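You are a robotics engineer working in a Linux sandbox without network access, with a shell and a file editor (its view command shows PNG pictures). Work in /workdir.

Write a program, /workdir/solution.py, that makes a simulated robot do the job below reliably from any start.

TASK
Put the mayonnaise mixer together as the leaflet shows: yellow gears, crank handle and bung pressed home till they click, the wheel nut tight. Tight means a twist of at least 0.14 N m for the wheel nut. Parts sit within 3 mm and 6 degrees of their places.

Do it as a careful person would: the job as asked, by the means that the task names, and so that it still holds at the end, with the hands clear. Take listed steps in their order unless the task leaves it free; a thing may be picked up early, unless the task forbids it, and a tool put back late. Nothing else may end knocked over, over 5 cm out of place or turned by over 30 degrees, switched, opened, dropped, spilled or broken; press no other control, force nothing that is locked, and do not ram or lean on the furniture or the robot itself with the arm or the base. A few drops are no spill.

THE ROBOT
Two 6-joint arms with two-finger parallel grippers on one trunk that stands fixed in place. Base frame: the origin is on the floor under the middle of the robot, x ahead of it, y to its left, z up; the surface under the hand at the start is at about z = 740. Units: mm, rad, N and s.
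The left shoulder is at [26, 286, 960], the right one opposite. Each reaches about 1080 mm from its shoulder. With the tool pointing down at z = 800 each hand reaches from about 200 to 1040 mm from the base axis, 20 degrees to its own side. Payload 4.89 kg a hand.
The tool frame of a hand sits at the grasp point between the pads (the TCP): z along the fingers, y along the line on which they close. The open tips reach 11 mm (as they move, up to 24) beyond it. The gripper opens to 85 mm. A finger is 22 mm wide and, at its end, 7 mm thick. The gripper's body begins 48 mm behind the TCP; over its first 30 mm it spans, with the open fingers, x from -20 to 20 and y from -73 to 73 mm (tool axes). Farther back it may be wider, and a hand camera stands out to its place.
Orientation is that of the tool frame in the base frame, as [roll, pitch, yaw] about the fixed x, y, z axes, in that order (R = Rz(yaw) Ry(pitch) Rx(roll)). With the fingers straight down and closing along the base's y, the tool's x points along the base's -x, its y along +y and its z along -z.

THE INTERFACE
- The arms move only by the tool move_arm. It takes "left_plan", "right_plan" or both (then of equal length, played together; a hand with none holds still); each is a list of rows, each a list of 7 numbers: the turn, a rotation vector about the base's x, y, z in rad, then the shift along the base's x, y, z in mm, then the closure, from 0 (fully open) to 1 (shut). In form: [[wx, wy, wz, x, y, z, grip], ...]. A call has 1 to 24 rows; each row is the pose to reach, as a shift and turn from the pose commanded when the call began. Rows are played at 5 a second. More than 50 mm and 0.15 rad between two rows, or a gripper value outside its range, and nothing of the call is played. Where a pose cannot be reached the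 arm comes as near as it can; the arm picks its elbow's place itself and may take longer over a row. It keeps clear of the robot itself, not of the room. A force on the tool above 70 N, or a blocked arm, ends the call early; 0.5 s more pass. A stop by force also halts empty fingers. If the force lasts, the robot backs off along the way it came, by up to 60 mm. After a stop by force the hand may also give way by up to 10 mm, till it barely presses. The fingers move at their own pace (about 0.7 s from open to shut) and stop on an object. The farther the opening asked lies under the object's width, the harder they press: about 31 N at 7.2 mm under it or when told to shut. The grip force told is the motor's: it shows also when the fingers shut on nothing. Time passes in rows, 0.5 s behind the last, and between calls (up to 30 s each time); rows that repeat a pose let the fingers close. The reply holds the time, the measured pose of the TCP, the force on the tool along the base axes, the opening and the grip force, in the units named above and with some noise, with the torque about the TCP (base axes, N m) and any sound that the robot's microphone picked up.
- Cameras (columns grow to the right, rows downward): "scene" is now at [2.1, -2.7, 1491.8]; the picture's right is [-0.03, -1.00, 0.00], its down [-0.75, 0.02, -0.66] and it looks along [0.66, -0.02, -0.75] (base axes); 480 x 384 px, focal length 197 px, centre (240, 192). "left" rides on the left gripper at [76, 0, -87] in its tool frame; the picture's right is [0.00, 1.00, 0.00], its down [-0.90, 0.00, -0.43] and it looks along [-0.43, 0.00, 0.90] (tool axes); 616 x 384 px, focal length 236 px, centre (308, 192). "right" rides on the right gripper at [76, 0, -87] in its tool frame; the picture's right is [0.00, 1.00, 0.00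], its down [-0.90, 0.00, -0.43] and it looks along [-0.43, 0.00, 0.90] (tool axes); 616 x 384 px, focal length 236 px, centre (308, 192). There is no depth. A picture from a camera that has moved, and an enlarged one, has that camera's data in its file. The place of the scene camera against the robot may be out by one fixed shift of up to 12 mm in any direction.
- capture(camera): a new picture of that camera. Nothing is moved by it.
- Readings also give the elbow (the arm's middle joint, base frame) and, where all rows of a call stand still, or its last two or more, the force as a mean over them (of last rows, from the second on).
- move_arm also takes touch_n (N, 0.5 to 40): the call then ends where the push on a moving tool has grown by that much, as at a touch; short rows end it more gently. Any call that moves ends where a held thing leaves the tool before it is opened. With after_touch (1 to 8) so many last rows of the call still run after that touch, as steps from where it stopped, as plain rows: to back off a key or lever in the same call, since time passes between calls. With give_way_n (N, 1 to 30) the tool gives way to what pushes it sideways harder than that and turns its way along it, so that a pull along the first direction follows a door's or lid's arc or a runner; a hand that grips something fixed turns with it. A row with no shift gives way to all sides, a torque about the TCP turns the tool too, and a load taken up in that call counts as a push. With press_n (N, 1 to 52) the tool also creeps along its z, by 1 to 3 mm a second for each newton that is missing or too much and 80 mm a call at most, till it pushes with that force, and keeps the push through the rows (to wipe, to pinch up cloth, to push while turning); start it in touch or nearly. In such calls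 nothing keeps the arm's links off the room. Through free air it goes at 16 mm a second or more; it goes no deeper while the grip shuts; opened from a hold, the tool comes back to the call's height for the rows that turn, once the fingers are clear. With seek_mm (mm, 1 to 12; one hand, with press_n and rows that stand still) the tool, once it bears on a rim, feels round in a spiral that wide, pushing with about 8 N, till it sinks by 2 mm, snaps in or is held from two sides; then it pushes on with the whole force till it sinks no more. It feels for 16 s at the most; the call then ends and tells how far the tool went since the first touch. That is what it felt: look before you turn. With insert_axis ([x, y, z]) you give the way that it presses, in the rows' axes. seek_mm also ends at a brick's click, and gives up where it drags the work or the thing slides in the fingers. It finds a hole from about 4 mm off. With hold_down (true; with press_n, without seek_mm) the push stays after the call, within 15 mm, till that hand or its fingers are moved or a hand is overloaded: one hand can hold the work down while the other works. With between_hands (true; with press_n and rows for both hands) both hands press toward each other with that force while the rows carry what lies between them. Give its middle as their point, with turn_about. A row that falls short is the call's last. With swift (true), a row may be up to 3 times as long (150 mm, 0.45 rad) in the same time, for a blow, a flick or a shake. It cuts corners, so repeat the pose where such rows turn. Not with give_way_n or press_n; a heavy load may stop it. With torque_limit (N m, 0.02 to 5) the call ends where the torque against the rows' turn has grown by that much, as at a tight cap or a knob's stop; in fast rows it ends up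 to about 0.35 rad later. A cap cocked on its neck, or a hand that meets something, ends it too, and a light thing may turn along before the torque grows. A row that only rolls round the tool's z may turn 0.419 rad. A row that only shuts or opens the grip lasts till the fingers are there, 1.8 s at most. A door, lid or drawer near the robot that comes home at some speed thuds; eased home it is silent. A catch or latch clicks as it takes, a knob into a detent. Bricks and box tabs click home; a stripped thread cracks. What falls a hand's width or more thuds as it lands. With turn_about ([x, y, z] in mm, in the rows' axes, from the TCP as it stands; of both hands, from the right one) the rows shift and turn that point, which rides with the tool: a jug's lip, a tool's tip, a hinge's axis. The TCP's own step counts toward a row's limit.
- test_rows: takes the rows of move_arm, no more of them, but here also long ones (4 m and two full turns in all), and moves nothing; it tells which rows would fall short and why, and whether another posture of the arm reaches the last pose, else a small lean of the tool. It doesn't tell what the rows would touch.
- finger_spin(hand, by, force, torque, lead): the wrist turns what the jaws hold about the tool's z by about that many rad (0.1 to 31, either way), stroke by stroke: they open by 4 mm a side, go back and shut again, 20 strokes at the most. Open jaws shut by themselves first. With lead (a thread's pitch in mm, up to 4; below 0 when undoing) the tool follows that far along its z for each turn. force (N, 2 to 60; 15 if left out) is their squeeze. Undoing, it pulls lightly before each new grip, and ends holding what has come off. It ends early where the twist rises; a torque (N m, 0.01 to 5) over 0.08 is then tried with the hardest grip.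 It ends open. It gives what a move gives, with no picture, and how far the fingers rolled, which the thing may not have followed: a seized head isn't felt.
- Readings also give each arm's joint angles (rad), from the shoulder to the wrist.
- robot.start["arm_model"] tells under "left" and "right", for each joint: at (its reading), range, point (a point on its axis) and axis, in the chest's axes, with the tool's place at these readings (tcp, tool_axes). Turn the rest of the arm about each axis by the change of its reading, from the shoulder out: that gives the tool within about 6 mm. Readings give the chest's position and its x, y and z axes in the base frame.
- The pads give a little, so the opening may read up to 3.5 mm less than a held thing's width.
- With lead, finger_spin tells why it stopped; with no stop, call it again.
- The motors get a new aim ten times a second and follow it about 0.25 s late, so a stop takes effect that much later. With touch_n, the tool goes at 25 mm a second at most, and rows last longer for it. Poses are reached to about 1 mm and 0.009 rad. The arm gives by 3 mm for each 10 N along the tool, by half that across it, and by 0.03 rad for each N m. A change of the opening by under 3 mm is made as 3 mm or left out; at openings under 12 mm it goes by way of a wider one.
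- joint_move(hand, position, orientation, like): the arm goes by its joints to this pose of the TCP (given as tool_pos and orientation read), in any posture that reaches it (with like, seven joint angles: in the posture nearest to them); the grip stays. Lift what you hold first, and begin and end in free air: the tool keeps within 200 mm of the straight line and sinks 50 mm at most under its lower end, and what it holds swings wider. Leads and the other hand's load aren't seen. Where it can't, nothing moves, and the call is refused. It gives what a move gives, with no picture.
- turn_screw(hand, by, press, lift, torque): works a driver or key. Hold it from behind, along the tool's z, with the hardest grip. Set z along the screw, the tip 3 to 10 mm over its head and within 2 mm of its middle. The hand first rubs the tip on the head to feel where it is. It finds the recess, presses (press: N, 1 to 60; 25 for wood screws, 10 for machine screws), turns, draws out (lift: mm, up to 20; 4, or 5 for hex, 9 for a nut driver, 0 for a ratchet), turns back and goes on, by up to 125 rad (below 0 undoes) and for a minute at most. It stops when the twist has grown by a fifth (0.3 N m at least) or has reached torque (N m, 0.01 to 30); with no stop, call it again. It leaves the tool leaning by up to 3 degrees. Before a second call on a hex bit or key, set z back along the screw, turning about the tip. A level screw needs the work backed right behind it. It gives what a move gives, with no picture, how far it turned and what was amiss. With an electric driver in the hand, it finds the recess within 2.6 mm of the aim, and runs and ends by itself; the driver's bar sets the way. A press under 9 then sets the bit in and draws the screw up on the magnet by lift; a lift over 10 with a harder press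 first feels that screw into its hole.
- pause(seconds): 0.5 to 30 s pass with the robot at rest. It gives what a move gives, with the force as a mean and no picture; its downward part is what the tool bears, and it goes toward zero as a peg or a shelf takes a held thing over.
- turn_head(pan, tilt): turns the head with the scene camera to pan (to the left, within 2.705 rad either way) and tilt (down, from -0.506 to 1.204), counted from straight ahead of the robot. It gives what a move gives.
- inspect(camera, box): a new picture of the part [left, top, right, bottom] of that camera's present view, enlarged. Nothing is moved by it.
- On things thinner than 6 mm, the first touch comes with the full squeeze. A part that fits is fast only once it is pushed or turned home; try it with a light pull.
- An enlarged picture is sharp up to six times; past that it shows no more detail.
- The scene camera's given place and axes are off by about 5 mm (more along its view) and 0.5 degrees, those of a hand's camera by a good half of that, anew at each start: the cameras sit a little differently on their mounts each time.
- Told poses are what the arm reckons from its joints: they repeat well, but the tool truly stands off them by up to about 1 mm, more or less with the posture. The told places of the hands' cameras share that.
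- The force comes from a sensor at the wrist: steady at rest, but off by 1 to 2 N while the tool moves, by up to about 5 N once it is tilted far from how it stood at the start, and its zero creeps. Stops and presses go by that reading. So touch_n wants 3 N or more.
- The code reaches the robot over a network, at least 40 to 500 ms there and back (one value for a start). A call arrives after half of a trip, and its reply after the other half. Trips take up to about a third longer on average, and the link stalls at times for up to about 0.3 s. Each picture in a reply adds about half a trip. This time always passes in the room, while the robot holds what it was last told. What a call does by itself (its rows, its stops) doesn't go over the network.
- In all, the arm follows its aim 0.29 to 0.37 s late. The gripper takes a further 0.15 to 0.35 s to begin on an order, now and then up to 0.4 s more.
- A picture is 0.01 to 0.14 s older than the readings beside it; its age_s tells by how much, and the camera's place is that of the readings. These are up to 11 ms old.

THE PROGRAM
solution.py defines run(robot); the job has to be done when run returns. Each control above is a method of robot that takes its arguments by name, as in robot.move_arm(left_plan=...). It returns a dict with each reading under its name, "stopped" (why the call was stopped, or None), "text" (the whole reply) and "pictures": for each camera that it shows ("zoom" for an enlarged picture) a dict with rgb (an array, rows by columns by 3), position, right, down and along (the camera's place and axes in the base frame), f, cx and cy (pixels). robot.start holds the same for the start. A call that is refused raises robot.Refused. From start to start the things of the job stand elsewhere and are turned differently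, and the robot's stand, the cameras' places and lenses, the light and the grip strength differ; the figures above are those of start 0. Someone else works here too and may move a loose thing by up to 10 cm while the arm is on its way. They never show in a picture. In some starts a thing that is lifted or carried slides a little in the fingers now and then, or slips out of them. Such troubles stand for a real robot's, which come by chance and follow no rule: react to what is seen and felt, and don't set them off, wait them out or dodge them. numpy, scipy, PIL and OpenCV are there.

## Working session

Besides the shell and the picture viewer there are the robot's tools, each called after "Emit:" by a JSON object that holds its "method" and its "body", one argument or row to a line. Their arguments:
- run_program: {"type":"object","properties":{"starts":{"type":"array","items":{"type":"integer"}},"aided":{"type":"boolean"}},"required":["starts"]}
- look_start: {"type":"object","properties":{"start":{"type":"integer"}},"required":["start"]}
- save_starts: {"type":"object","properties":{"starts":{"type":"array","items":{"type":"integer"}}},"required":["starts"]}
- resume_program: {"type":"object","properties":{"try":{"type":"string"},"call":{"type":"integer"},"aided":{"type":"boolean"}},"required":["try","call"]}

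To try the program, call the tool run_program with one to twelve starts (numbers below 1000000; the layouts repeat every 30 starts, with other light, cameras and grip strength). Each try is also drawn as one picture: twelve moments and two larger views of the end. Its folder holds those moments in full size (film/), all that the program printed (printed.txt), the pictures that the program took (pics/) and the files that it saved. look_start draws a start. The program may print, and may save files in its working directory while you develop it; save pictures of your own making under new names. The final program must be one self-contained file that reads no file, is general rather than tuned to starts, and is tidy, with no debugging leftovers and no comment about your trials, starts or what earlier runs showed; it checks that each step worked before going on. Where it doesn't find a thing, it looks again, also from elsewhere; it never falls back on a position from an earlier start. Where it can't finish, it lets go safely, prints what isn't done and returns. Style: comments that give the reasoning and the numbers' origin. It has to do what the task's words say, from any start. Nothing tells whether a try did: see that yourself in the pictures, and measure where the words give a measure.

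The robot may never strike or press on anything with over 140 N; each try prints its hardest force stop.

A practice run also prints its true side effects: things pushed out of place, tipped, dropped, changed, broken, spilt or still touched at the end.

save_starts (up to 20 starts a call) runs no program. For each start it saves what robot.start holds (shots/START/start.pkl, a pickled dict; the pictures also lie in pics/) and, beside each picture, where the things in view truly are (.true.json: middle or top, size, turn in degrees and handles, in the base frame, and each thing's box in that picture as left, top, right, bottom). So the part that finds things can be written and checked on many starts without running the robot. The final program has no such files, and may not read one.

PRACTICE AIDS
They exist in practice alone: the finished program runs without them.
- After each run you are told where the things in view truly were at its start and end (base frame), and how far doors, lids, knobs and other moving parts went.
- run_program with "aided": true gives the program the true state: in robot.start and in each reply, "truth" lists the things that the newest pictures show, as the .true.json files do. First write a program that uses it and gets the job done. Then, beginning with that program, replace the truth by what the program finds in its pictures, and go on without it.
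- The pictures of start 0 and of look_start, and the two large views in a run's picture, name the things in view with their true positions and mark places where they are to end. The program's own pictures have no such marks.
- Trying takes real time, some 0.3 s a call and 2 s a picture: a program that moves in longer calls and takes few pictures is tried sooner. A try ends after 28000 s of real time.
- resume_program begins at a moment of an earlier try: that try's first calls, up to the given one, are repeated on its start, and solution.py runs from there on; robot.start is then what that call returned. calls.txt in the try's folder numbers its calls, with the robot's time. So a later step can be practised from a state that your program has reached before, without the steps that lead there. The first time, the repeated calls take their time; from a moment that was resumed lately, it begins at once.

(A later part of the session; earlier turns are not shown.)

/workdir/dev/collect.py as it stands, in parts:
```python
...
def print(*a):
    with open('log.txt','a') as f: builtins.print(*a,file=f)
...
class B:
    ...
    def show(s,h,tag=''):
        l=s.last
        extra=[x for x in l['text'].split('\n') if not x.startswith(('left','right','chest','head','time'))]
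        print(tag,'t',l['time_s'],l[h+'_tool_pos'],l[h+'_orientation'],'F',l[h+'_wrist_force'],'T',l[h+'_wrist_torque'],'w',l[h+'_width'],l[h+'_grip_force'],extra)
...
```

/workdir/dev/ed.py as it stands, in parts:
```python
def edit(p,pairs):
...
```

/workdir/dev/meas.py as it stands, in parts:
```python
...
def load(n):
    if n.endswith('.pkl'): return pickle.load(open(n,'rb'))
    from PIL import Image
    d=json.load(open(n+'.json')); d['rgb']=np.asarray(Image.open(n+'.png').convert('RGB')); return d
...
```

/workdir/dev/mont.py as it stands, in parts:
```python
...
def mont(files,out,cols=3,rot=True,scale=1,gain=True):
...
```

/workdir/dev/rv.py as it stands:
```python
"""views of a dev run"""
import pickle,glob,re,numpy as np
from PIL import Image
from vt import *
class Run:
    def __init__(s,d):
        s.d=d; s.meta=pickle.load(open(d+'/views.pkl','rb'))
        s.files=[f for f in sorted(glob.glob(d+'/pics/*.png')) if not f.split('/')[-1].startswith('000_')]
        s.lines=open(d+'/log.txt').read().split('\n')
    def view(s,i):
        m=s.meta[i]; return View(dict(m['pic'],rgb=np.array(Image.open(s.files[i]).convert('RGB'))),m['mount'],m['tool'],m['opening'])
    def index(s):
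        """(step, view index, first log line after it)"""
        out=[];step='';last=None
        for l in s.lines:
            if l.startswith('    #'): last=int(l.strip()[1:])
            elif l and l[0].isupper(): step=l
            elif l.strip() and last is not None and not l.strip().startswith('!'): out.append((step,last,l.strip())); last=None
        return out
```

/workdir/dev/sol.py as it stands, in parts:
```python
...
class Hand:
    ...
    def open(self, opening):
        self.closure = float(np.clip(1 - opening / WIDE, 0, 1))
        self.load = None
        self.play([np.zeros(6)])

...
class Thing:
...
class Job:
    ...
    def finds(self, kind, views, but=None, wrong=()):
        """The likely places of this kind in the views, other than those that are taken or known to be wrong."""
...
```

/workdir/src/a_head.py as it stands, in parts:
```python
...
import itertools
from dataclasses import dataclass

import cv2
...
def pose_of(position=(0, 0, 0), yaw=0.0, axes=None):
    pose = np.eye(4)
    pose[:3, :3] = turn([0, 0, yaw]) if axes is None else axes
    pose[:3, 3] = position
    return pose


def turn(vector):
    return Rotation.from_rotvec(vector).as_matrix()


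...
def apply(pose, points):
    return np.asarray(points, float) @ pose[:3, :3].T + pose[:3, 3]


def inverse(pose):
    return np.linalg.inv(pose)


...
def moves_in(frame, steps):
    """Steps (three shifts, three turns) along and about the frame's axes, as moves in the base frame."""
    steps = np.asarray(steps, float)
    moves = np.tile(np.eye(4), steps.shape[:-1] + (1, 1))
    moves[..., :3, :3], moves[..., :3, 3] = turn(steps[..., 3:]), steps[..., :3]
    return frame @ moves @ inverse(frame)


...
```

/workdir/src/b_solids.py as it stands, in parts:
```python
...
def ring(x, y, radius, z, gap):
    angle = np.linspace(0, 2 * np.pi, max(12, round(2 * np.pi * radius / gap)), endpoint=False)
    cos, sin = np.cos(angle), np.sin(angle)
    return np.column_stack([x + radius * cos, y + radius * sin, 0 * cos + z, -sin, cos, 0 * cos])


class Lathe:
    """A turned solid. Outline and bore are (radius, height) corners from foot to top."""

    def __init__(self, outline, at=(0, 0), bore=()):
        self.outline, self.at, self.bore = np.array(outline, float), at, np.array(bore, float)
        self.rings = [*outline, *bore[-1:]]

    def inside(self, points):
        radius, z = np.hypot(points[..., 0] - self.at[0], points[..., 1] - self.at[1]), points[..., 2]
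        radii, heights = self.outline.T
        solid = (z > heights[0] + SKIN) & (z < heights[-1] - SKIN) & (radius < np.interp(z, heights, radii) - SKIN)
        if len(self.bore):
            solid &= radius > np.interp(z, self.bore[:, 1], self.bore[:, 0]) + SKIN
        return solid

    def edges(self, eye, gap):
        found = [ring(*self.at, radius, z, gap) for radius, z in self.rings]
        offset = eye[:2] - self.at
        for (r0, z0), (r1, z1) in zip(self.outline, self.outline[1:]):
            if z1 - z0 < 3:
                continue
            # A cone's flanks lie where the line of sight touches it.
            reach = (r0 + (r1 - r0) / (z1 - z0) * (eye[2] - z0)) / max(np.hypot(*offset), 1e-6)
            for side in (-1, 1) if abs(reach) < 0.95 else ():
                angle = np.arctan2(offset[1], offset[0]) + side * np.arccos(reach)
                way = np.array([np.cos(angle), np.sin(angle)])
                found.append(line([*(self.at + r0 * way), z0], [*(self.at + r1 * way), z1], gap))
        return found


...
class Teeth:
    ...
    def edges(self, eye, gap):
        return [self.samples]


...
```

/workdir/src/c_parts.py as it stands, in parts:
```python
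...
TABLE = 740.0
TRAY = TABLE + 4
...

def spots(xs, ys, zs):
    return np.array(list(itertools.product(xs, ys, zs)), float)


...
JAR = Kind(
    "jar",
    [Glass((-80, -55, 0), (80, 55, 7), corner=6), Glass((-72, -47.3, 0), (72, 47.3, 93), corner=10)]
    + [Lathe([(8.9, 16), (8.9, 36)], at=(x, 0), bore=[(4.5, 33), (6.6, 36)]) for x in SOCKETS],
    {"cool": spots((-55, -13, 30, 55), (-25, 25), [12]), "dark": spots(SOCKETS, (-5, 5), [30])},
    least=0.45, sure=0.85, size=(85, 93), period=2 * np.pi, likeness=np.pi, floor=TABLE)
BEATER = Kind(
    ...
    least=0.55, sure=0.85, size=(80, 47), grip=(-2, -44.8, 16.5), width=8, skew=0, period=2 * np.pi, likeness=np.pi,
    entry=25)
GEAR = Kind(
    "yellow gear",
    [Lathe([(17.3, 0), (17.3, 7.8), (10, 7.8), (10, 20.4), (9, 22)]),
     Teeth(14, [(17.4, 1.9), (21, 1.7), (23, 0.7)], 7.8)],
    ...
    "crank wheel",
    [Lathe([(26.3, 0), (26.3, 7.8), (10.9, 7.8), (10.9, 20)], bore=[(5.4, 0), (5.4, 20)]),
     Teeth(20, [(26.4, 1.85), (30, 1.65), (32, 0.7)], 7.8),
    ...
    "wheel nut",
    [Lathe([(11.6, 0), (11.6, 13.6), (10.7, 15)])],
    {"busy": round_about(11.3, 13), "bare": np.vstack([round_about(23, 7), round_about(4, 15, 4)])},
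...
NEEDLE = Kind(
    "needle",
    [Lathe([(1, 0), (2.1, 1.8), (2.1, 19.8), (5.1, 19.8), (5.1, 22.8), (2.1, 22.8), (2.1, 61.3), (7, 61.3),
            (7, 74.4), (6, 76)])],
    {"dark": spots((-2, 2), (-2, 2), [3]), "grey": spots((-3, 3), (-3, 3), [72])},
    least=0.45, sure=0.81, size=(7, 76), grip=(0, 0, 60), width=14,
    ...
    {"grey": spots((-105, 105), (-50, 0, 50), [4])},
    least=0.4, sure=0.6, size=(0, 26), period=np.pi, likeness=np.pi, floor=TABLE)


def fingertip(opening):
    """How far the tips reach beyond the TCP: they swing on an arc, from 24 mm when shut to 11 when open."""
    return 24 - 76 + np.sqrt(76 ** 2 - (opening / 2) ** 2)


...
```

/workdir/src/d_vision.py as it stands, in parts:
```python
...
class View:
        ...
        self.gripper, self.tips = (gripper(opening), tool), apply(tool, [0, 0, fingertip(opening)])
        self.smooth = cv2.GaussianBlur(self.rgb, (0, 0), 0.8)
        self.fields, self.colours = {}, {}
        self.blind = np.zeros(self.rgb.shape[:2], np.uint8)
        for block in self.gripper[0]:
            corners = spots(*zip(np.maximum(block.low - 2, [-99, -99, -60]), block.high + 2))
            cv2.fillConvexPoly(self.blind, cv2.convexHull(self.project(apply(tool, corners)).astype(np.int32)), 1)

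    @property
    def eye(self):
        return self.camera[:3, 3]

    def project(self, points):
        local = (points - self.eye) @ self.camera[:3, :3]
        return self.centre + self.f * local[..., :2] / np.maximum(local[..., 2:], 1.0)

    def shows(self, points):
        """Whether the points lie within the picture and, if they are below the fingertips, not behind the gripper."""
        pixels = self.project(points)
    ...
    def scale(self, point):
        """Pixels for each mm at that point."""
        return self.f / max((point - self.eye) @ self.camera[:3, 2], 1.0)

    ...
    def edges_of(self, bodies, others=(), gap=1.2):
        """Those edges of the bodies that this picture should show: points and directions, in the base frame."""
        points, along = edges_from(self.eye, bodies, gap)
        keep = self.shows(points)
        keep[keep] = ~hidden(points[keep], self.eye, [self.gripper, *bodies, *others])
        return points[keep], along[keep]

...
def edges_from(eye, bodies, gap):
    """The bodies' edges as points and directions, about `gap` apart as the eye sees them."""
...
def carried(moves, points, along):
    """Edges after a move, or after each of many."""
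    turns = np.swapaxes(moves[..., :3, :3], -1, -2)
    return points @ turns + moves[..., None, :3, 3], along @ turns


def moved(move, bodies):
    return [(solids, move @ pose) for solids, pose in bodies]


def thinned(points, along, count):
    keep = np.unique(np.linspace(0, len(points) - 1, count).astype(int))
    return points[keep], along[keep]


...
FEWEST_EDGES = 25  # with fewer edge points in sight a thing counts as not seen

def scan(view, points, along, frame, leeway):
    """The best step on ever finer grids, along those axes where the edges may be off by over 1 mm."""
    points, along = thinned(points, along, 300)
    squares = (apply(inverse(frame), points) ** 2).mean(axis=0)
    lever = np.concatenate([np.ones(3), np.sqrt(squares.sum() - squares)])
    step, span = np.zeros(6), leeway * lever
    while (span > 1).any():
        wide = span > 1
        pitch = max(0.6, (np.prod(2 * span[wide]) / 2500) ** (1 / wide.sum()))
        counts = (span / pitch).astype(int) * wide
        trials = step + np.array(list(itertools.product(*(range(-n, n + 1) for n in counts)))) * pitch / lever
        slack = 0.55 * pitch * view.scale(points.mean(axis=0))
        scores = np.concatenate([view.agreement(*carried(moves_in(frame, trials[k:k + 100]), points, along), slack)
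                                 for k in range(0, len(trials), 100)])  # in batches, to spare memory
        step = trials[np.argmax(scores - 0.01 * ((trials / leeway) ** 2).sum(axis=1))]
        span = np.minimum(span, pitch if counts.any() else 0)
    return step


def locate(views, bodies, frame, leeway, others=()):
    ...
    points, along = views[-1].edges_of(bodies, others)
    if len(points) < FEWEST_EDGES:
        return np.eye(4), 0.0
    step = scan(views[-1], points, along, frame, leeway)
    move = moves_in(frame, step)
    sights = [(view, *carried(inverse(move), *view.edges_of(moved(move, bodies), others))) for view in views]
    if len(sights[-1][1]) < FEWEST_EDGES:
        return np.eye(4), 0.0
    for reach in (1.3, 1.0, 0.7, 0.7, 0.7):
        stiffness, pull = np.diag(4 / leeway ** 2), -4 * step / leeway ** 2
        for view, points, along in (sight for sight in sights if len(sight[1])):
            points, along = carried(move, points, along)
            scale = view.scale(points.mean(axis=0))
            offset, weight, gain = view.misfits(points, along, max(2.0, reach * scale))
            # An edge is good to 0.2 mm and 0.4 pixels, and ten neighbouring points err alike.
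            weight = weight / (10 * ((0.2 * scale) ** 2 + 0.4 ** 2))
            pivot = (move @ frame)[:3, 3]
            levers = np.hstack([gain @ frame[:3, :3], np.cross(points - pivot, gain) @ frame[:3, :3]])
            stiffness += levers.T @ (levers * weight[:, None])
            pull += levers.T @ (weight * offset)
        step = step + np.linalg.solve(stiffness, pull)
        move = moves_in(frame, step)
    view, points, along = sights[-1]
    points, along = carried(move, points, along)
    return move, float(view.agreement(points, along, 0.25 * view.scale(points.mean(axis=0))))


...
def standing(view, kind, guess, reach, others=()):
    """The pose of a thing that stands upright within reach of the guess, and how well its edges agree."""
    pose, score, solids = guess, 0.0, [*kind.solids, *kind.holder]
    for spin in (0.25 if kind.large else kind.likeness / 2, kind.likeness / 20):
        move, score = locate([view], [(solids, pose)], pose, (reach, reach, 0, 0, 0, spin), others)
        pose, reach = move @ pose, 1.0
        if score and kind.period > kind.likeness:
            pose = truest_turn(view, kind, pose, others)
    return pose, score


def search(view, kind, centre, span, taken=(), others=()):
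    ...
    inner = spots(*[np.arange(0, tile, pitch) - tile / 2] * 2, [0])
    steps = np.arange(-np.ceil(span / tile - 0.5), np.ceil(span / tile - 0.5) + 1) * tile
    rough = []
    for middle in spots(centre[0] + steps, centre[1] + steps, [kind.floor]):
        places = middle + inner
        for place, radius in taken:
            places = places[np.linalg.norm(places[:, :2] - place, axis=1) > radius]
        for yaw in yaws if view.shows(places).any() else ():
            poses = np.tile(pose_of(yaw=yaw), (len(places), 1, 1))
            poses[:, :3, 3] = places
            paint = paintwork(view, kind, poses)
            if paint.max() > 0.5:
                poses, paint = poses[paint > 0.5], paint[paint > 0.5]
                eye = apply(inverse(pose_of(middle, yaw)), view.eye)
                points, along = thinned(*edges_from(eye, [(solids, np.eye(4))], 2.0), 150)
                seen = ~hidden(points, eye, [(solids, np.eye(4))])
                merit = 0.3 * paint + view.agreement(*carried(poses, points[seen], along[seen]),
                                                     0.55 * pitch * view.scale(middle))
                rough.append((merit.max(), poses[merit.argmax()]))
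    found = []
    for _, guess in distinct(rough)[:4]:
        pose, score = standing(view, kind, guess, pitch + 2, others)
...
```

Emit:
{"method": "run_program", "body": {
  "starts": [120,121,122,123,124,125],
  "aided": true
}}

```text
start 120: the program ran to its end; ended at 866 s after 486 calls; force stops 0; side effects: none; picture: runs/018_start120/film.png
truly, at the start (base frame, mm): mixer jar middle [685.0, -4.0, 786.0], turned 97.0 degrees; mixer beater middle [554.0, 364.0, 795.0], turned -85.0 degrees; mixer beater middle [563.0, 265.0, 795.0], turned -85.0 degrees; mixer lid middle [718.0, 319.0, 768.0], turned -85.0 degrees; crank wheel middle [636.0, -280.0, 755.0], turned -82.0 degrees; oil dripper middle [743.0, -255.0, 775.0], turned -82.0 degrees; dripper needle middle [753.0, -324.0, 784.0], turned -82.0 degrees; small gear middle [532.0, -295.0, 755.0], turned -82.0 degrees; small gear middle [546.0, -394.0, 755.0], turned -82.0 degrees; wheel nut middle [647.0, -359.0, 751.0], turned -82.0 degrees; crank handle middle [655.0, -419.0, 760.0], turned -82.0 degrees; lid bung middle [763.0, -393.0, 758.0], turned -82.0 degrees; gear tray middle [649.0, -339.0, 753.0], turned -82.0 degrees; whisk tray middle [659.0, 313.0, 751.0], turned -85.0 degrees
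truly, at the end (base frame, mm): mixer jar middle [685.0, -4.0, 786.0], turned 97.0 degrees; mixer beater middle [654.0, 255.0, 757.0], turned 69.0 degrees; mixer beater middle [602.0, 318.0, 757.0], turned -18.0 degrees; mixer lid middle [685.0, -4.0, 850.0], turned 98.0 degrees; crank wheel middle [629.0, -301.0, 755.0], turned -52.0 degrees; oil dripper middle [695.0, -254.0, 759.0], turned 106.0 degrees; dripper needle middle [491.0, -346.0, 756.0], turned 66.0 degrees; small gear middle [551.0, -307.0, 755.0], turned -66.0 degrees; small gear middle [587.0, -378.0, 755.0], turned -72.0 degrees; wheel nut middle [585.0, -296.0, 756.0], turned -169.0 degrees; crank handle middle [662.0, -346.0, 753.0], turned 32.0 degrees; lid bung middle [747.0, -436.0, 757.0], turned 125.0 degrees; gear tray middle [649.0, -339.0, 753.0], turned -82.0 degrees; whisk tray middle [659.0, 313.0, 751.0], turned -85.0 degrees

start 121: the program ran to its end; ended at 698 s after 510 calls; force stops 0; side effects: none; picture: runs/018_start121/film.png
truly, at the start (base frame, mm): mixer jar middle [722.0, -90.0, 786.0], turned 30.0 degrees; mixer beater middle [658.0, 387.0, 795.0], turned -99.0 degrees; mixer beater middle [642.0, 288.0, 795.0], turned -99.0 degrees; mixer lid middle [806.0, 303.0, 768.0], turned -99.0 degrees; crank wheel middle [690.0, -283.0, 755.0], turned -86.0 degrees; oil dripper middle [799.0, -265.0, 775.0], turned -86.0 degrees; dripper needle middle [804.0, -335.0, 784.0], turned -86.0 degrees; small gear middle [585.0, -290.0, 755.0], turned -86.0 degrees; small gear middle [592.0, -390.0, 755.0], turned -86.0 degrees; wheel nut middle [695.0, -363.0, 751.0], turned -86.0 degrees; crank handle middle [699.0, -423.0, 760.0], turned -86.0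 degrees; lid bung middle [809.0, -405.0, 758.0], turned -86.0 degrees; gear tray middle [699.0, -342.0, 753.0], turned -86.0 degrees; whisk tray middle [747.0, 312.0, 751.0], turned -99.0 degrees
truly, at the end (base frame, mm): mixer jar middle [722.0, -90.0, 786.0], turned 30.0 degrees; mixer beater middle [736.0, 348.0, 757.0], turned -94.0 degrees; mixer beater middle [694.0, 389.0, 757.0], turned 124.0 degrees; mixer lid middle [722.0, -91.0, 850.0], turned 30.0 degrees; crank wheel middle [604.0, -275.0, 776.0], turned -97.0 degrees; oil dripper middle [774.0, -364.0, 759.0], turned -159.0 degrees; dripper needle middle [586.0, -349.0, 750.0], turned 69.0 degrees; small gear middle [602.0, -314.0, 755.0], turned -76.0 degrees; small gear middle [638.0, -357.0, 759.0], turned -92.0 degrees; wheel nut middle [647.0, -321.0, 751.0], turned -138.0 degrees; crank handle middle [747.0, -420.0, 753.0], turned 24.0 degrees; lid bung middle [771.0, -414.0, 758.0], turned 15.0 degrees; gear tray middle [700.0, -342.0, 753.0], turned -86.0 degrees; whisk tray middle [747.0, 312.0, 751.0], turned -99.0 degrees

start 122: the program ran to its end; ended at 702 s after 453 calls; force stops 0; side effects: none; picture: runs/018_start122/film.png
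truly, at the start (base frame, mm): mixer jar middle [721.0, -15.0, 786.0], turned -26.0 degrees; mixer beater middle [554.0, 378.0, 795.0], turned -91.0 degrees; mixer beater middle [552.0, 278.0, 795.0], turned -91.0 degrees; mixer lid middle [713.0, 314.0, 768.0], turned -91.0 degrees; crank wheel middle [636.0, -224.0, 755.0], turned -90.0 degrees; oil dripper middle [746.0, -213.0, 775.0], turned -90.0 degrees; dripper needle middle [746.0, -283.0, 784.0], turned -90.0 degrees; small gear middle [531.0, -224.0, 755.0], turned -90.0 degrees; small gear middle [531.0, -324.0, 755.0], turned -90.0 degrees; wheel nut middle [636.0, -304.0, 751.0], turned -90.0 degrees; crank handle middle [637.0, -364.0, 760.0], turned -90.0 degrees; lid bung middle [747.0, -353.0, 758.0], turned -90.0 degrees; gear tray middle [641.0, -284.0, 753.0], turned -90.0 degrees; whisk tray middle [653.0, 315.0, 751.0], turned -91.0 degrees
truly, at the end (base frame, mm): mixer jar middle [721.0, -15.0, 786.0], turned -26.0 degrees; mixer beater middle [633.0, 320.0, 757.0], turned 84.0 degrees; mixer beater middle [616.0, 220.0, 758.0], turned -166.0 degrees; mixer lid middle [721.0, -15.0, 850.0], turned -26.0 degrees; crank wheel middle [616.0, -196.0, 754.0], turned 149.0 degrees; oil dripper middle [721.0, -269.0, 759.0], turned 177.0 degrees; dripper needle middle [640.0, -342.0, 750.0], turned 114.0 degrees; small gear middle [542.0, -236.0, 755.0], turned -69.0 degrees; small gear middle [557.0, -302.0, 755.0], turned -103.0 degrees; wheel nut middle [692.0, -229.0, 751.0], turned 16.0 degrees; crank handle middle [640.0, -371.0, 753.0], turned 28.0 degrees; lid bung middle [709.0, -326.0, 753.0], turned -131.0 degrees; whisk tray middle [653.0, 315.0, 751.0], turned -91.0 degrees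; gear tray middle [641.0, -284.0, 753.0], turned -90.0 degrees

start 123: the program ran to its end; ended at 697 s after 483 calls; force stops 0; side effects: none; picture: runs/018_start123/film.png
truly, at the start (base frame, mm): mixer jar middle [633.0, -14.0, 786.0], turned 121.0 degrees; mixer beater middle [602.0, 386.0, 795.0], turned -91.0 degrees; mixer beater middle [600.0, 286.0, 795.0], turned -91.0 degrees; mixer lid middle [761.0, 323.0, 768.0], turned -91.0 degrees; crank wheel middle [646.0, -273.0, 755.0], turned -92.0 degrees; oil dripper middle [757.0, -267.0, 775.0], turned -92.0 degrees; dripper needle middle [755.0, -337.0, 784.0], turned -92.0 degrees; small gear middle [542.0, -270.0, 755.0], turned -92.0 degrees; small gear middle [538.0, -370.0, 755.0], turned -92.0 degrees; wheel nut middle [644.0, -353.0, 751.0], turned -92.0 degrees; crank handle middle [642.0, -413.0, 760.0], turned -92.0 degrees; lid bung middle [752.0, -407.0, 758.0], turned -92.0 degrees; whisk tray middle [701.0, 324.0, 751.0], turned -91.0 degrees; gear tray middle [650.0, -333.0, 753.0], turned -92.0 degrees; mixer leaflet middle [935.0, -38.0, 873.0], turned -91.0 degrees
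truly, at the end (base frame, mm): mixer jar middle [633.0, -14.0, 786.0], turned 121.0 degrees; mixer beater middle [661.0, 265.0, 757.0], turned -153.0 degrees; mixer beater middle [623.0, 234.0, 758.0], turned -27.0 degrees; mixer lid middle [633.0, -15.0, 850.0], turned 121.0 degrees; crank wheel middle [662.0, -292.0, 755.0], turned -99.0 degrees; oil dripper middle [737.0, -260.0, 759.0], turned -12.0 degrees; dripper needle middle [672.0, -599.0, 746.0], turned 170.0 degrees; small gear middle [568.0, -301.0, 755.0], turned -84.0 degrees; small gear middle [575.0, -323.0, 764.0], turned 80.0 degrees; wheel nut middle [650.0, -341.0, 751.0], turned -53.0 degrees; crank handle middle [689.0, -371.0, 752.0], turned 159.0 degrees; lid bung middle [709.0, -388.0, 753.0], turned -150.0 degrees; gear tray middle [650.0, -333.0, 753.0], turned -92.0 degrees; whisk tray middle [701.0, 324.0, 751.0], turned -91.0 degrees

start 124: the program ran to its end; ended at 665 s after 480 calls; force stops 0; side effects: none; picture: runs/018_start124/film.png
truly, at the start (base frame, mm): mixer jar middle [628.0, 29.0, 786.0], turned 1.0 degrees; mixer beater middle [527.0, 310.0, 795.0], turned -77.0 degrees; mixer beater middle [550.0, 213.0, 795.0], turned -77.0 degrees; mixer lid middle [697.0, 289.0, 768.0], turned -77.0 degrees; crank wheel middle [641.0, -295.0, 755.0], turned -91.0 degrees; oil dripper middle [751.0, -287.0, 775.0], turned -91.0 degrees; dripper needle middle [750.0, -357.0, 784.0], turned -91.0 degrees; small gear middle [536.0, -294.0, 755.0], turned -91.0 degrees; small gear middle [535.0, -394.0, 755.0], turned -91.0 degrees; wheel nut middle [640.0, -375.0, 751.0], turned -91.0 degrees; crank handle middle [639.0, -435.0, 760.0], turned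 -91.0 degrees; lid bung middle [749.0, -427.0, 758.0], turned -91.0 degrees; whisk tray middle [638.0, 275.0, 751.0], turned -77.0 degrees; gear tray middle [645.0, -355.0, 753.0], turned -91.0 degrees
truly, at the end (base frame, mm): mixer jar middle [628.0, 28.0, 786.0], turned 1.0 degrees; mixer beater middle [570.0, 363.0, 758.0], turned 23.0 degrees; mixer beater middle [566.0, 152.0, 758.0], turned 13.0 degrees; mixer lid middle [629.0, 28.0, 850.0], turned 1.0 degrees; crank wheel middle [642.0, -335.0, 765.0], turned -150.0 degrees; oil dripper middle [724.0, -278.0, 759.0], turned -24.0 degrees; dripper needle middle [610.0, -485.0, 759.0], turned -13.0 degrees; small gear middle [549.0, -306.0, 755.0], turned -100.0 degrees; small gear middle [542.0, -501.0, 751.0], turned -92.0 degrees; wheel nut middle [645.0, -362.0, 751.0], turned -87.0 degrees; crank handle middle [628.0, -452.0, 752.0], turned 167.0 degrees; lid bung middle [671.0, -359.0, 753.0], turned 10.0 degrees; gear tray middle [645.0, -355.0, 753.0], turned -91.0 degrees; whisk tray middle [638.0, 275.0, 751.0], turned -77.0 degrees

start 125: the program ran to its end; ended at 819 s after 477 calls; force stops 0; side effects: none; picture: runs/018_start125/film.png
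truly, at the start (base frame, mm): mixer jar middle [719.0, 2.0, 786.0], turned -117.0 degrees; mixer beater middle [614.0, 358.0, 795.0], turned -90.0 degrees; mixer beater middle [615.0, 258.0, 795.0], turned -90.0 degrees; mixer lid middle [775.0, 300.0, 768.0], turned -90.0 degrees; crank wheel middle [710.0, -290.0, 755.0], turned -93.0 degrees; oil dripper middle [820.0, -286.0, 775.0], turned -93.0 degrees; dripper needle middle [816.0, -356.0, 784.0], turned -93.0 degrees; small gear middle [605.0, -284.0, 755.0], turned -93.0 degrees; small gear middle [599.0, -384.0, 755.0], turned -93.0 degrees; wheel nut middle [705.0, -370.0, 751.0], turned -93.0 degrees; crank handle middle [702.0, -430.0, 760.0], turned -93.0 degrees; lid bung middle [812.0, -426.0, 758.0], turned -93.0 degrees; whisk tray middle [715.0, 299.0, 751.0], turned -90.0 degrees; gear tray middle [711.0, -350.0, 753.0], turned -93.0 degrees
truly, at the end (base frame, mm): mixer jar middle [719.0, 1.0, 786.0], turned -117.0 degrees; mixer beater middle [580.0, 333.0, 758.0], turned -94.0 degrees; mixer beater middle [679.0, 342.0, 757.0], turned -6.0 degrees; mixer lid middle [718.0, 1.0, 850.0], turned -117.0 degrees; crank wheel middle [725.0, -313.0, 755.0], turned -107.0 degrees; oil dripper middle [813.0, -320.0, 759.0], turned 7.0 degrees; dripper needle middle [699.0, -404.0, 750.0], turned 91.0 degrees; small gear middle [616.0, -376.0, 758.0], turned 32.0 degrees; small gear middle [647.0, -378.0, 755.0], turned -94.0 degrees; wheel nut middle [793.0, -348.0, 756.0], turned -142.0 degrees; crank handle middle [706.0, -437.0, 752.0], turned 4.0 degrees; lid bung middle [829.0, -412.0, 753.0], turned -156.0 degrees; gear tray middle [711.0, -350.0, 753.0], turned -93.0 degrees; whisk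 tray middle [715.0, 299.0, 751.0], turned -90.0 degrees
```

```bash
cd /workdir && for r in runs/018_*; do echo $r; grep -h '^calib' $r/log.txt | cut -c1-140; done; cat > dev/drops.py <<'E'
import sys; sys.path.insert(0,'/workdir/dev')
from rv import *
def all_drops(pat='018'):
    for d in sorted(glob.glob(f'/workdir/runs/{pat}_*')):
        r=Run(d)
        for dr in pickle.load(open(d+'/drops.pkl','rb')): yield d,r,dr
if __name__=='__main__':
    rows={}
    for d,r,dr in all_drops():
        t=dr['truth']; rows.setdefault(dr['kind'],[]).append((d[-3:],t['tilt'],t['foot_top_z'],round(float(np.hypot(*(np.array(t['centre'][:2])-dr['at'][:2]))))))
    for k,v in rows.items(): print(k,v)
E
python dev/drops.py
```

```text
runs/018_start120
calib left [ 1.97  3.33 -1.22] [-6.66 -1.85 -0.86] [6.53 1.02] 0.26
calib right [ 2.6  -1.16  1.99] [ 1.09 -1.29 -1.11] [0.22 0.3 ] 0.31
calib right [ 2.07 -2.13  4.64] [ 0.41 -0.11 -0.15] [ 0.12 -0.57] 0.18
runs/018_start121
calib left [1.88 0.36 0.68] [-1.    0.16 -0.28] [1.02 2.28] 0.19
calib right [-0.29  2.29 -0.5 ] [-6.83 -1.15 -0.73] [ 0.19 -0.25] 0.28
calib right [-0.85  0.91  1.19] [-9.29  0.14 -0.04] [-0.11  0.37] 0.18
runs/018_start122
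calib left [-0.89  0.15 -0.47] [1.36 2.23 0.93] [-0.91  0.58] 0.18
calib right [-0.84 -3.95 -5.4 ] [0.07 4.39 2.46] [-0.29 -0.45] 0.35
calib right [-0.33 -3.28 -4.92] [2.63 2.61 1.46] [ 0.24 -0.49] 0.24
runs/018_start123
calib left [ 2.    1.13 -0.82] [0.24 3.04 1.  ] [1.74 4.33] 0.2
calib right [-0.51  0.2   3.28] [ 1.54 -1.54 -0.38] [-0.27  0.36] 0.3
calib right [-0.49 -1.22  4.39] [-2.14 -1.04 -0.5 ] [-0.24  0.3 ] 0.19
runs/018_start124
calib left [-1.11 -1.03  5.71] [ 1.38 -0.39 -0.29] [-1.55 -1.28] 0.2
calib right [3.18 2.54 0.12] [-1.55 -2.6  -1.81] [-1.08  0.95] 0.34
calib right [2.33 1.48 2.19] [-2.28 -0.04 -0.26] [-0.25  0.4 ] 0.22
runs/018_start125
calib left [ 1.83 -0.3  -2.43] [-5.86  1.74  0.59] [3.74 1.49] 0.22
calib right [-0.14 -0.59 -7.19] [-3.64  1.16  0.7 ] [0.29 0.58] 0.27
calib right [-0.14 -0.69 -7.06] [-3.43  0.91  0.13] [-0.16  0.87] 0.21
beater [('120', 90, [731.0, 784.0], 63), ('120', 90, [731.0, 784.0], 107), ('121', 90, [731.0, 784.0], 127), ('121', 90, [731.0, 784.0], 36), ('122', 90, [731.0, 784.0], 90), ('122', 90, [731.0, 784.0], 118), ('123', 90, [731.0, 784.0], 67), ('123', 90, [731.0, 784.0], 12), ('124', 89, [730.0, 785.0], 57), ('124', 89, [730.0, 785.0], 194), ('125', 90, [731.0, 784.0], 20), ('125', 89, [730.0, 785.0], 114)]
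yellow gear [('120', 0, [744.0, 766.0], 4), ('120', 0, [744.0, 766.0], 4), ('121', 10, [744.0, 773.0], 31), ('121', 0, [744.0, 766.0], 7), ('122', 0, [744.0, 766.0], 23), ('122', 0, [744.0, 766.0], 64), ('123', 0, [744.0, 766.0], 5), ('123', 0, [744.0, 766.0], 49), ('124', 0, [744.0, 766.0], 6), ('124', 0, [744.0, 766.0], 104), ('125', 0, [744.0, 766.0], 10), ('125', 135, [733.0, 783.0], 54)]
needle [('120', 97, [742.0, 769.0], 279), ('121', 88, [741.0, 759.0], 241), ('122', 88, [740.0, 760.0], 74), ('123', 88, [735.0, 757.0], 240), ('124', 104, [741.0, 778.0], 232), ('125', 88, [741.0, 759.0], 156)]
bung [('120', 114, [742.0, 772.0], 46), ('121', 180, [744.0, 772.0], 16), ('122', 90, [740.0, 765.0], 26), ('123', 90, [742.0, 763.0], 14), ('124', 42, [740.0, 775.0], 114), ('125', 90, [740.0, 765.0], 67)]
wheel nut [('120', 90, [743.0, 769.0], 69), ('121', 180, [744.0, 759.0], 56), ('122', 180, [744.0, 759.0], 47), ('123', 0, [744.0, 759.0], 5), ('124', 0, [744.0, 759.0], 7), ('125', 90, [739.0, 772.0], 23)]
crank handle [('120', 88, [741.0, 764.0], 37), ('121', 88, [741.0, 764.0], 65), ('122', 88, [740.0, 765.0], 56), ('123', 89, [740.0, 765.0], 59), ('124', 88, [740.0, 765.0], 42), ('125', 88, [740.0, 765.0], 53)]
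crank wheel [('120', 0, [744.0, 766.0], 17), ('121', 90, [732.0, 820.0], 126), ('122', 176, [741.0, 767.0], 56), ('123', 0, [744.0, 766.0], 6), ('124', 19, [740.0, 789.0], 30), ('125', 0, [744.0, 766.0], 4)]
dripper [('120', 69, [719.0, 799.0], 61), ('121', 69, [723.0, 795.0], 30), ('122', 69, [723.0, 795.0], 61), ('123', 69, [719.0, 799.0], 8), ('124', 69, [723.0, 795.0], 39), ('125', 68, [725.0, 794.0], 43)]
```

```bash
cd /workdir && cat > dev/t_drop1.py <<'E'
from drops import *
ims=[]
seen=set()
for d,r,dr in all_drops():
    t=dr['truth']; key=(dr['kind'],round(t['tilt']/8))
    if key in seen or t['tilt']==0: continue
    seen.add(key)
    v=r.view(dr['first']+7); a=v.rgb*min(3,235/np.percentile(v.rgb,99))
    im=np.ascontiguousarray(a.clip(0,255).astype('uint8')[:,116:500][::-1,::-1])
    im=cv2.resize(im,(300,300),interpolation=cv2.INTER_AREA)
    cv2.putText(im,f"{d[-3:]} {dr['kind']} {t['tilt']}",(4,16),0,0.5,(255,0,255),1)
    ims.append(im)
mont(ims,'/workdir/tmp/a.png',cols=5,rot=False,gain=False)
E
cd dev && python t_drop1.py
```

```text
(no output)
```

View /workdir/tmp/a.png

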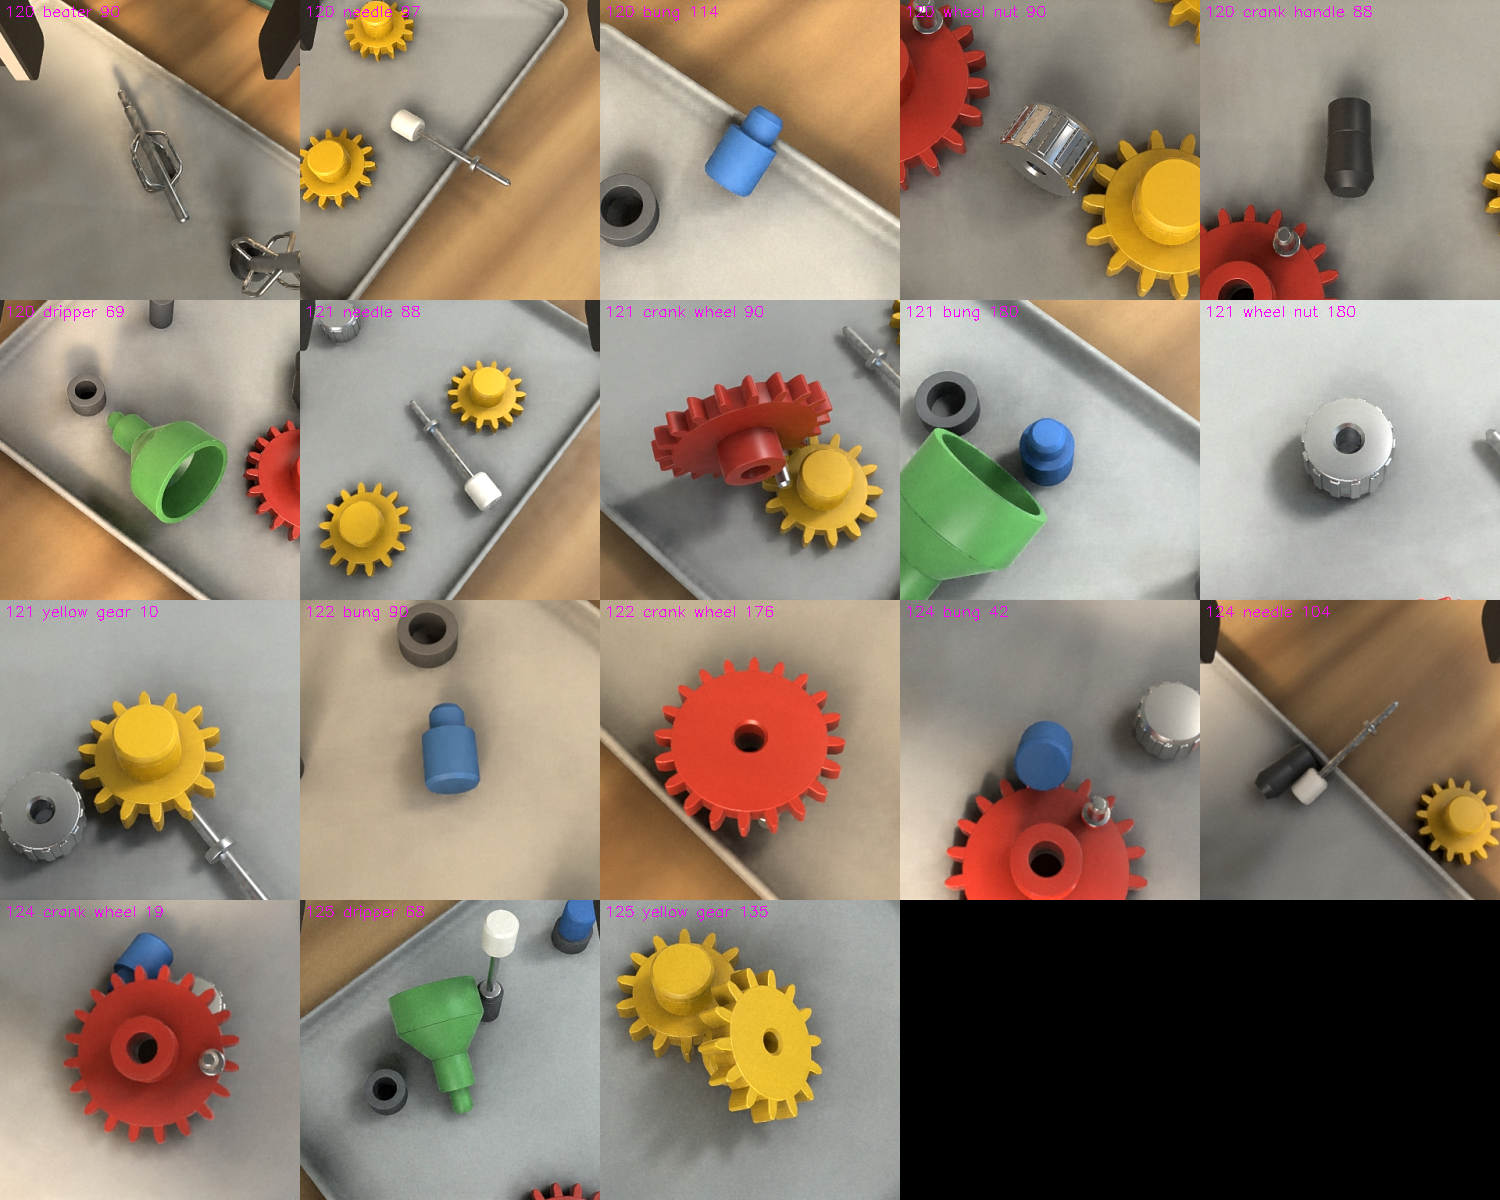

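```bash
cd /workdir
cat dev/ed.py; cat > tmp/e1.py <<'E'
import sys; sys.path.insert(0,'/workdir/dev')
from ed import edit
edit('a_head.py',[("from dataclasses import dataclass\n","from dataclasses import dataclass, field, replace\n")])
edit('b_solids.py',[
('''    """A turned solid. Outline and bore are (radius, height) corners from foot to top."""

    def __init__(self, outline, at=(0, 0), bore=()):
        self.outline, self.at, self.bore = np.array(outline, float), at, np.array(bore, float)
        self.rings = [*outline, *bore[-1:]]
''','''    """A turned solid. Outline and bore are (radius, height) corners from foot to top; socket is a hole's in its foot."""

    def __init__(self, outline, at=(0, 0), bore=(), socket=0.0):
        self.outline, self.at, self.bore = np.array(outline, float), at, np.array(bore, float)
        self.rings, self.socket = [*outline, *bore[-1:]], socket
'''),
('''        offset = eye[:2] - self.at
''','''        if self.socket and eye[2] < 0:
            found.append(ring(*self.at, self.socket, 0, gap))
        offset = eye[:2] - self.at
'''),
('''        return [self.samples]
''','''        return [self.samples if eye[2] > 0 else self.samples * [1, 1, 0, 1, 1, 1]]
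'''),
])
edit('c_parts.py',[
(('''
    @property
    def large(self):''','''

def spots('''),'''    large: bool = False     # whether it shows well enough without enlarging
    rest: np.ndarray = field(default_factory=pose_of)  # its pose on the floor, where that isn't upright
'''),
("size=(85, 93), period=2 * np.pi, likeness=np.pi, floor=TABLE)","size=(85, 93), period=2 * np.pi, likeness=np.pi, floor=TABLE, large=True)"),
("    entry=25)","    entry=25, large=True)"),
("period=np.pi, likeness=np.pi, floor=TABLE)","period=np.pi, likeness=np.pi, floor=TABLE, large=True)"),
("(10, 20.4), (9, 22)]),","(10, 20.4), (9, 22)], socket=3.3),"),
("bore=[(5.4, 0), (5.4, 20)]),","bore=[(5.4, 0), (5.4, 20)], socket=5.4),"),
("(10.7, 15)])],","(10.7, 15)], socket=3.4)],"),
('''

def fingertip(opening):''','''
# For a part that has fallen: the tilts in degrees at which it can lie; how far up from its foot one hand
# may hold it, clear of the other's usual grip; and its width there.
FALLS = {"beater": ((90,), 22, 8), "yellow gear": ((135, 180), 9, 45), "crank wheel": ((180,), 9, 63),
         "wheel nut": ((90, 180), 5, 23), "crank handle": ((88, 180), 13, 16), "bung": ((90, 180), 9.5, 12),
         "dripper": ((69, 180), 27, 18), "needle": ((88,), 50, 4)}


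def lying(kind, tilt):
    """The kind as it lies on the floor, out of its holder and tilted by so many degrees."""
    (radius, height), paint = kind.size, {colour: kind.paint[colour] for colour in kind.paint if colour != "bare"}
    if kind.name == NEEDLE.name:
        paint = {"busy": spots([0], [0], range(5, 60, 9))}
    rest = pose_of(axes=turn([0, np.radians(tilt), 0])) @ pose_of([0, 0, -height / 2], np.pi / 4)
    rest[2, 3] -= edges_from(np.array([0, 900, 0]), [(kind.solids, rest)], 0.5)[0][:, 2].min()
    if tilt % 180:
        kind = replace(kind, size=(max(radius, height / 2), height), period=2 * np.pi, likeness=2 * np.pi)
    return replace(kind, holder=(), paint=paint, floor=TRAY, rest=rest)


def fingertip(opening):'''),
])
edit('d_vision.py',[
(('def scan(','''    for reach in (1.3'''),'''def scan(sights, frame, leeway):
    """The best step on ever finer grids, along those axes where the edges may be off by over 1 mm.

    A sight is a view with the points and directions of the edges that it should show.
    """
    sights = [(view, *thinned(points, along, 300)) for view, points, along in sights]
    points = sights[0][1]
    squares = (apply(inverse(frame), points) ** 2).mean(axis=0)
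    lever = np.concatenate([np.ones(3), np.sqrt(squares.sum() - squares)])
    step, span = np.zeros(6), leeway * lever
    while (span > 1).any():
        wide = span > 1
        pitch = max(0.6, (np.prod(2 * span[wide]) / 2500) ** (1 / wide.sum()))
        counts = (span / pitch).astype(int) * wide
        trials = step + np.array(list(itertools.product(*(range(-n, n + 1) for n in counts)))) * pitch / lever
        slack = 0.55 * pitch * sights[0][0].scale(points.mean(axis=0))
        scores = np.concatenate([agreement(sights, moves_in(frame, trials[k:k + 100]), slack)
                                 for k in range(0, len(trials), 100)])  # in batches, to spare memory
        step = trials[np.argmax(scores - 0.01 * ((trials / leeway) ** 2).sum(axis=1))]
        span = np.minimum(span, pitch if counts.any() else 0)
    return step


def agreement(sights, moves, slack):
    return np.mean([view.agreement(*carried(moves, points, along), slack) for view, points, along in sights], axis=0)


def locate(views, bodies, frame, leeway, others=()):
    """The move that lays the bodies on their edges in the views, and how well they then agree.

    The leeway tells how far they may be off, along and about the frame's axes (two standard deviations).
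    """
    leeway = np.maximum(leeway, 1e-5)
    sights = [(view, *view.edges_of(bodies, others)) for view in views]
    if any(len(points) < FEWEST_EDGES for _, points, _ in sights):
        return np.eye(4), 0.0
    step = scan(sights, frame, leeway)
    move = moves_in(frame, step)
    sights = [(view, *carried(inverse(move), *view.edges_of(moved(move, bodies), others))) for view in views]
    if any(len(points) < FEWEST_EDGES for _, points, _ in sights):
        return np.eye(4), 0.0
'''),
("in (sight for sight in sights if len(sight[1])):","in sights:"),
('''    view, points, along = sights[-1]
    points, along = carried(move, points, along)
    return move, float(view.agreement(points, along, 0.25 * view.scale(points.mean(axis=0))))
''','''    return move, float(agreement(sights, move, 0.25 * view.scale(points.mean(axis=0))))
'''),
('''        move, score = locate([view], [(solids, pose)], pose, (reach, reach, 0, 0, 0, spin), others)
''','''        frame = pose @ inverse(kind.rest)
        move, score = locate([view], [(solids, pose)], frame, (reach, reach, 0, 0, 0, spin), others)
'''),
('''            poses = np.tile(pose_of(yaw=yaw), (len(places), 1, 1))
            poses[:, :3, 3] = places
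''','''            poses = np.tile(pose_of(yaw=yaw) @ kind.rest, (len(places), 1, 1))
            poses[:, :3, 3] += places
'''),
("eye = apply(inverse(pose_of(middle, yaw)), view.eye)","eye = apply(inverse(pose_of(middle, yaw) @ kind.rest), view.eye)"),
])
E
python tmp/e1.py && cat > dev/t_drop2.py <<'E'
from drops import *
from multiprocessing import Pool
KN={k.name:k for k in K.values()}
def job_of(r,i):
    job=Job.__new__(Job); job.things=[]
    for name,pose,seated in r.meta[i]['things']:
        if name in KN: job.things.append(Thing(KN[name],pose,seated))
    return job
def one(a):
    d,dr=a; r=Run(d); sol.log=lambda *a:None
    kind=KN[dr['kind']]; job=job_of(r,dr['first']); t=dr['truth']
    thing=max((x for x in job.things if x.kind is kind),key=lambda x:x.pose[2,3])
    centre=np.clip(dr['at'][:2],(520,-480),(700,480))
    middles=[centre+s for s in itertools.product((-130,0,130),(-100,100))]
    views=[(r.view(dr['first']),centre,220)]+[(r.view(dr['first']+1+k),m,130) for k,m in enumerate(middles)]
    t0=time.time(); out=[]
    for tilt in (0,*FALLS[kind.name][0]):
        out+=[(m,p,tilt) for m,p in job.finds(lying(kind,tilt),views,thing)[:4]]
    out.sort(key=lambda x:-x[0])
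    print(d[-3:],kind.name,t['tilt'],'%.0fs'%(time.time()-t0),[(round(m,2),tl,round(np.linalg.norm(apply(p,[0,0,kind.size[1]/2])[:2]-t['centre'][:2]))) for m,p,tl in out[:5]],flush=True)
    return (d,dr['first']),out
if __name__=='__main__':
    jobs=[(d,dr) for d,r,dr in all_drops() if len(sys.argv)<2 or any(k in dr['kind'] for k in sys.argv[1:])]
    jobs.sort(key=lambda j:j[1]['kind'])
    with Pool(2) as p: res=dict(p.map(one,jobs,1))
    old=pickle.load(open('/workdir/tmp/rough.pkl','rb')) if os.path.exists('/workdir/tmp/rough.pkl') else {}
    pickle.dump({**old,**res},open('/workdir/tmp/rough.pkl','wb'))
E
cd dev && OMP_NUM_THREADS=1 timeout 560 python t_drop2.py gear bung dripper wheel 2>&1 | sed 's/np.float64//g'
```

```text
def edit(p,pairs):
    p='/workdir/src/'+p; s=open(p).read()
    for a,b in pairs:
        if isinstance(a,tuple):
            i=s.index(a[0]); j=s.index(a[1],i); s=s[:i]+b+s[j:]
        else:
            assert s.count(a)==1,(s.count(a),a); s=s.replace(a,b)
    open(p,'w').write(s)
120 bung 114 6s [(0.8, 0, 10), (0.73, 90, 11), (0.72, 90, 8), (0.67, 90, 2)]
121 bung 180 7s [(1.05, 0, 4), (1.05, 180, 1), (0.7, 90, 6), (0.63, 90, 5)]
122 bung 90 5s [(1.04, 90, 1), (0.81, 0, 8), (0.77, 90, 8), (0.73, 90, 9), (0.65, 90, 4)]
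123 bung 90 6s [(0.94, 90, 0), (0.79, 0, 8), (0.75, 90, 8), (0.72, 90, 10)]
124 bung 42 5s [(0.74, 0, 7), (0.67, 90, 6)]
125 bung 90 6s [(0.99, 90, 2), (0.73, 90, 8), (0.73, 0, 8), (0.69, 90, 8)]
121 crank wheel 90 1s []
122 crank wheel 176 7s [(0.91, 180, 1), (0.67, 0, 3)]
120 crank wheel 0 12s [(1.0, 0, 0), (0.63, 180, 4)]
123 crank wheel 0 8s [(0.95, 0, 0), (0.62, 180, 5)]
124 crank wheel 19 11s [(0.6, 180, 2), (0.59, 0, 2)]
125 crank wheel 0 8s [(0.94, 0, 1), (0.57, 180, 6)]
120 dripper 69 11s [(1.11, 69, 1), (0.72, 0, 28)]
121 dripper 69 11s [(1.11, 69, 1)]
122 dripper 69 13s [(1.07, 69, 0), (0.74, 0, 28)]
123 dripper 69 16s [(1.07, 69, 1), (0.71, 69, 30)]
124 dripper 69 13s [(1.08, 69, 1), (0.73, 0, 26), (0.67, 180, 16)]
125 dripper 68 14s [(0.98, 69, 1)]
120 wheel nut 90 16s [(0.95, 0, 37), (0.93, 0, 80), (0.92, 0, 201), (0.9, 90, 98), (0.88, 90, 1)]
121 wheel nut 180 16s [(0.9, 90, 74), (0.87, 0, 164), (0.84, 0, 179), (0.84, 90, 89), (0.84, 180, 166)]
122 wheel nut 180 16s [(0.97, 0, 155), (0.95, 0, 151), (0.93, 0, 135), (0.9, 90, 95), (0.88, 90, 78)]
123 wheel nut 0 15s [(0.97, 0, 120), (0.9, 0, 91), (0.87, 180, 92), (0.85, 90, 175), (0.84, 90, 172)]
124 wheel nut 0 15s [(0.92, 0, 113), (0.81, 180, 113), (0.79, 90, 193), (0.75, 90, 168), (0.74, 90, 166)]
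125 wheel nut 90 15s [(0.92, 90, 1), (0.89, 0, 148), (0.84, 0, 3), (0.81, 180, 70), (0.8, 90, 268)]
120 yellow gear 0 9s [(1.0, 0, 1), (0.78, 135, 3), (0.77, 180, 4), (0.52, 135, 6)]
121 yellow gear 10 8s [(0.81, 0, 1), (0.76, 135, 4), (0.57, 180, 5)]
120 yellow gear 0 10s [(0.98, 0, 1), (0.96, 0, 77), (0.77, 135, 3), (0.76, 180, 5), (0.74, 135, 78)]
122 yellow gear 0 9s [(0.99, 0, 1), (0.75, 180, 4), (0.72, 135, 4), (0.53, 135, 4)]
121 yellow gear 0 10s [(0.88, 0, 1), (0.74, 0, 58), (0.66, 180, 4), (0.61, 135, 58), (0.57, 135, 58)]
123 yellow gear 0 8s [(0.99, 0, 0), (0.73, 180, 4), (0.68, 135, 3)]
122 yellow gear 0 10s [(0.98, 0, 68), (0.97, 0, 1), (0.77, 135, 69), (0.75, 135, 3), (0.75, 180, 67)]
123 yellow gear 0 9s [(0.86, 0, 0), (0.61, 180, 4), (0.54, 135, 12)]
124 yellow gear 0 9s [(0.92, 0, 1), (0.77, 135, 3), (0.72, 180, 5)]
124 yellow gear 0 10s [(0.92, 0, 1), (0.9, 0, 194), (0.76, 135, 3), (0.73, 180, 5), (0.67, 135, 196)]
125 yellow gear 0 10s [(0.97, 0, 1), (0.77, 180, 4), (0.72, 135, 4), (0.53, 135, 6)]
125 yellow gear 135 9s [(0.91, 0, 31), (0.7, 135, 33), (0.69, 135, 1), (0.69, 180, 26)]
```

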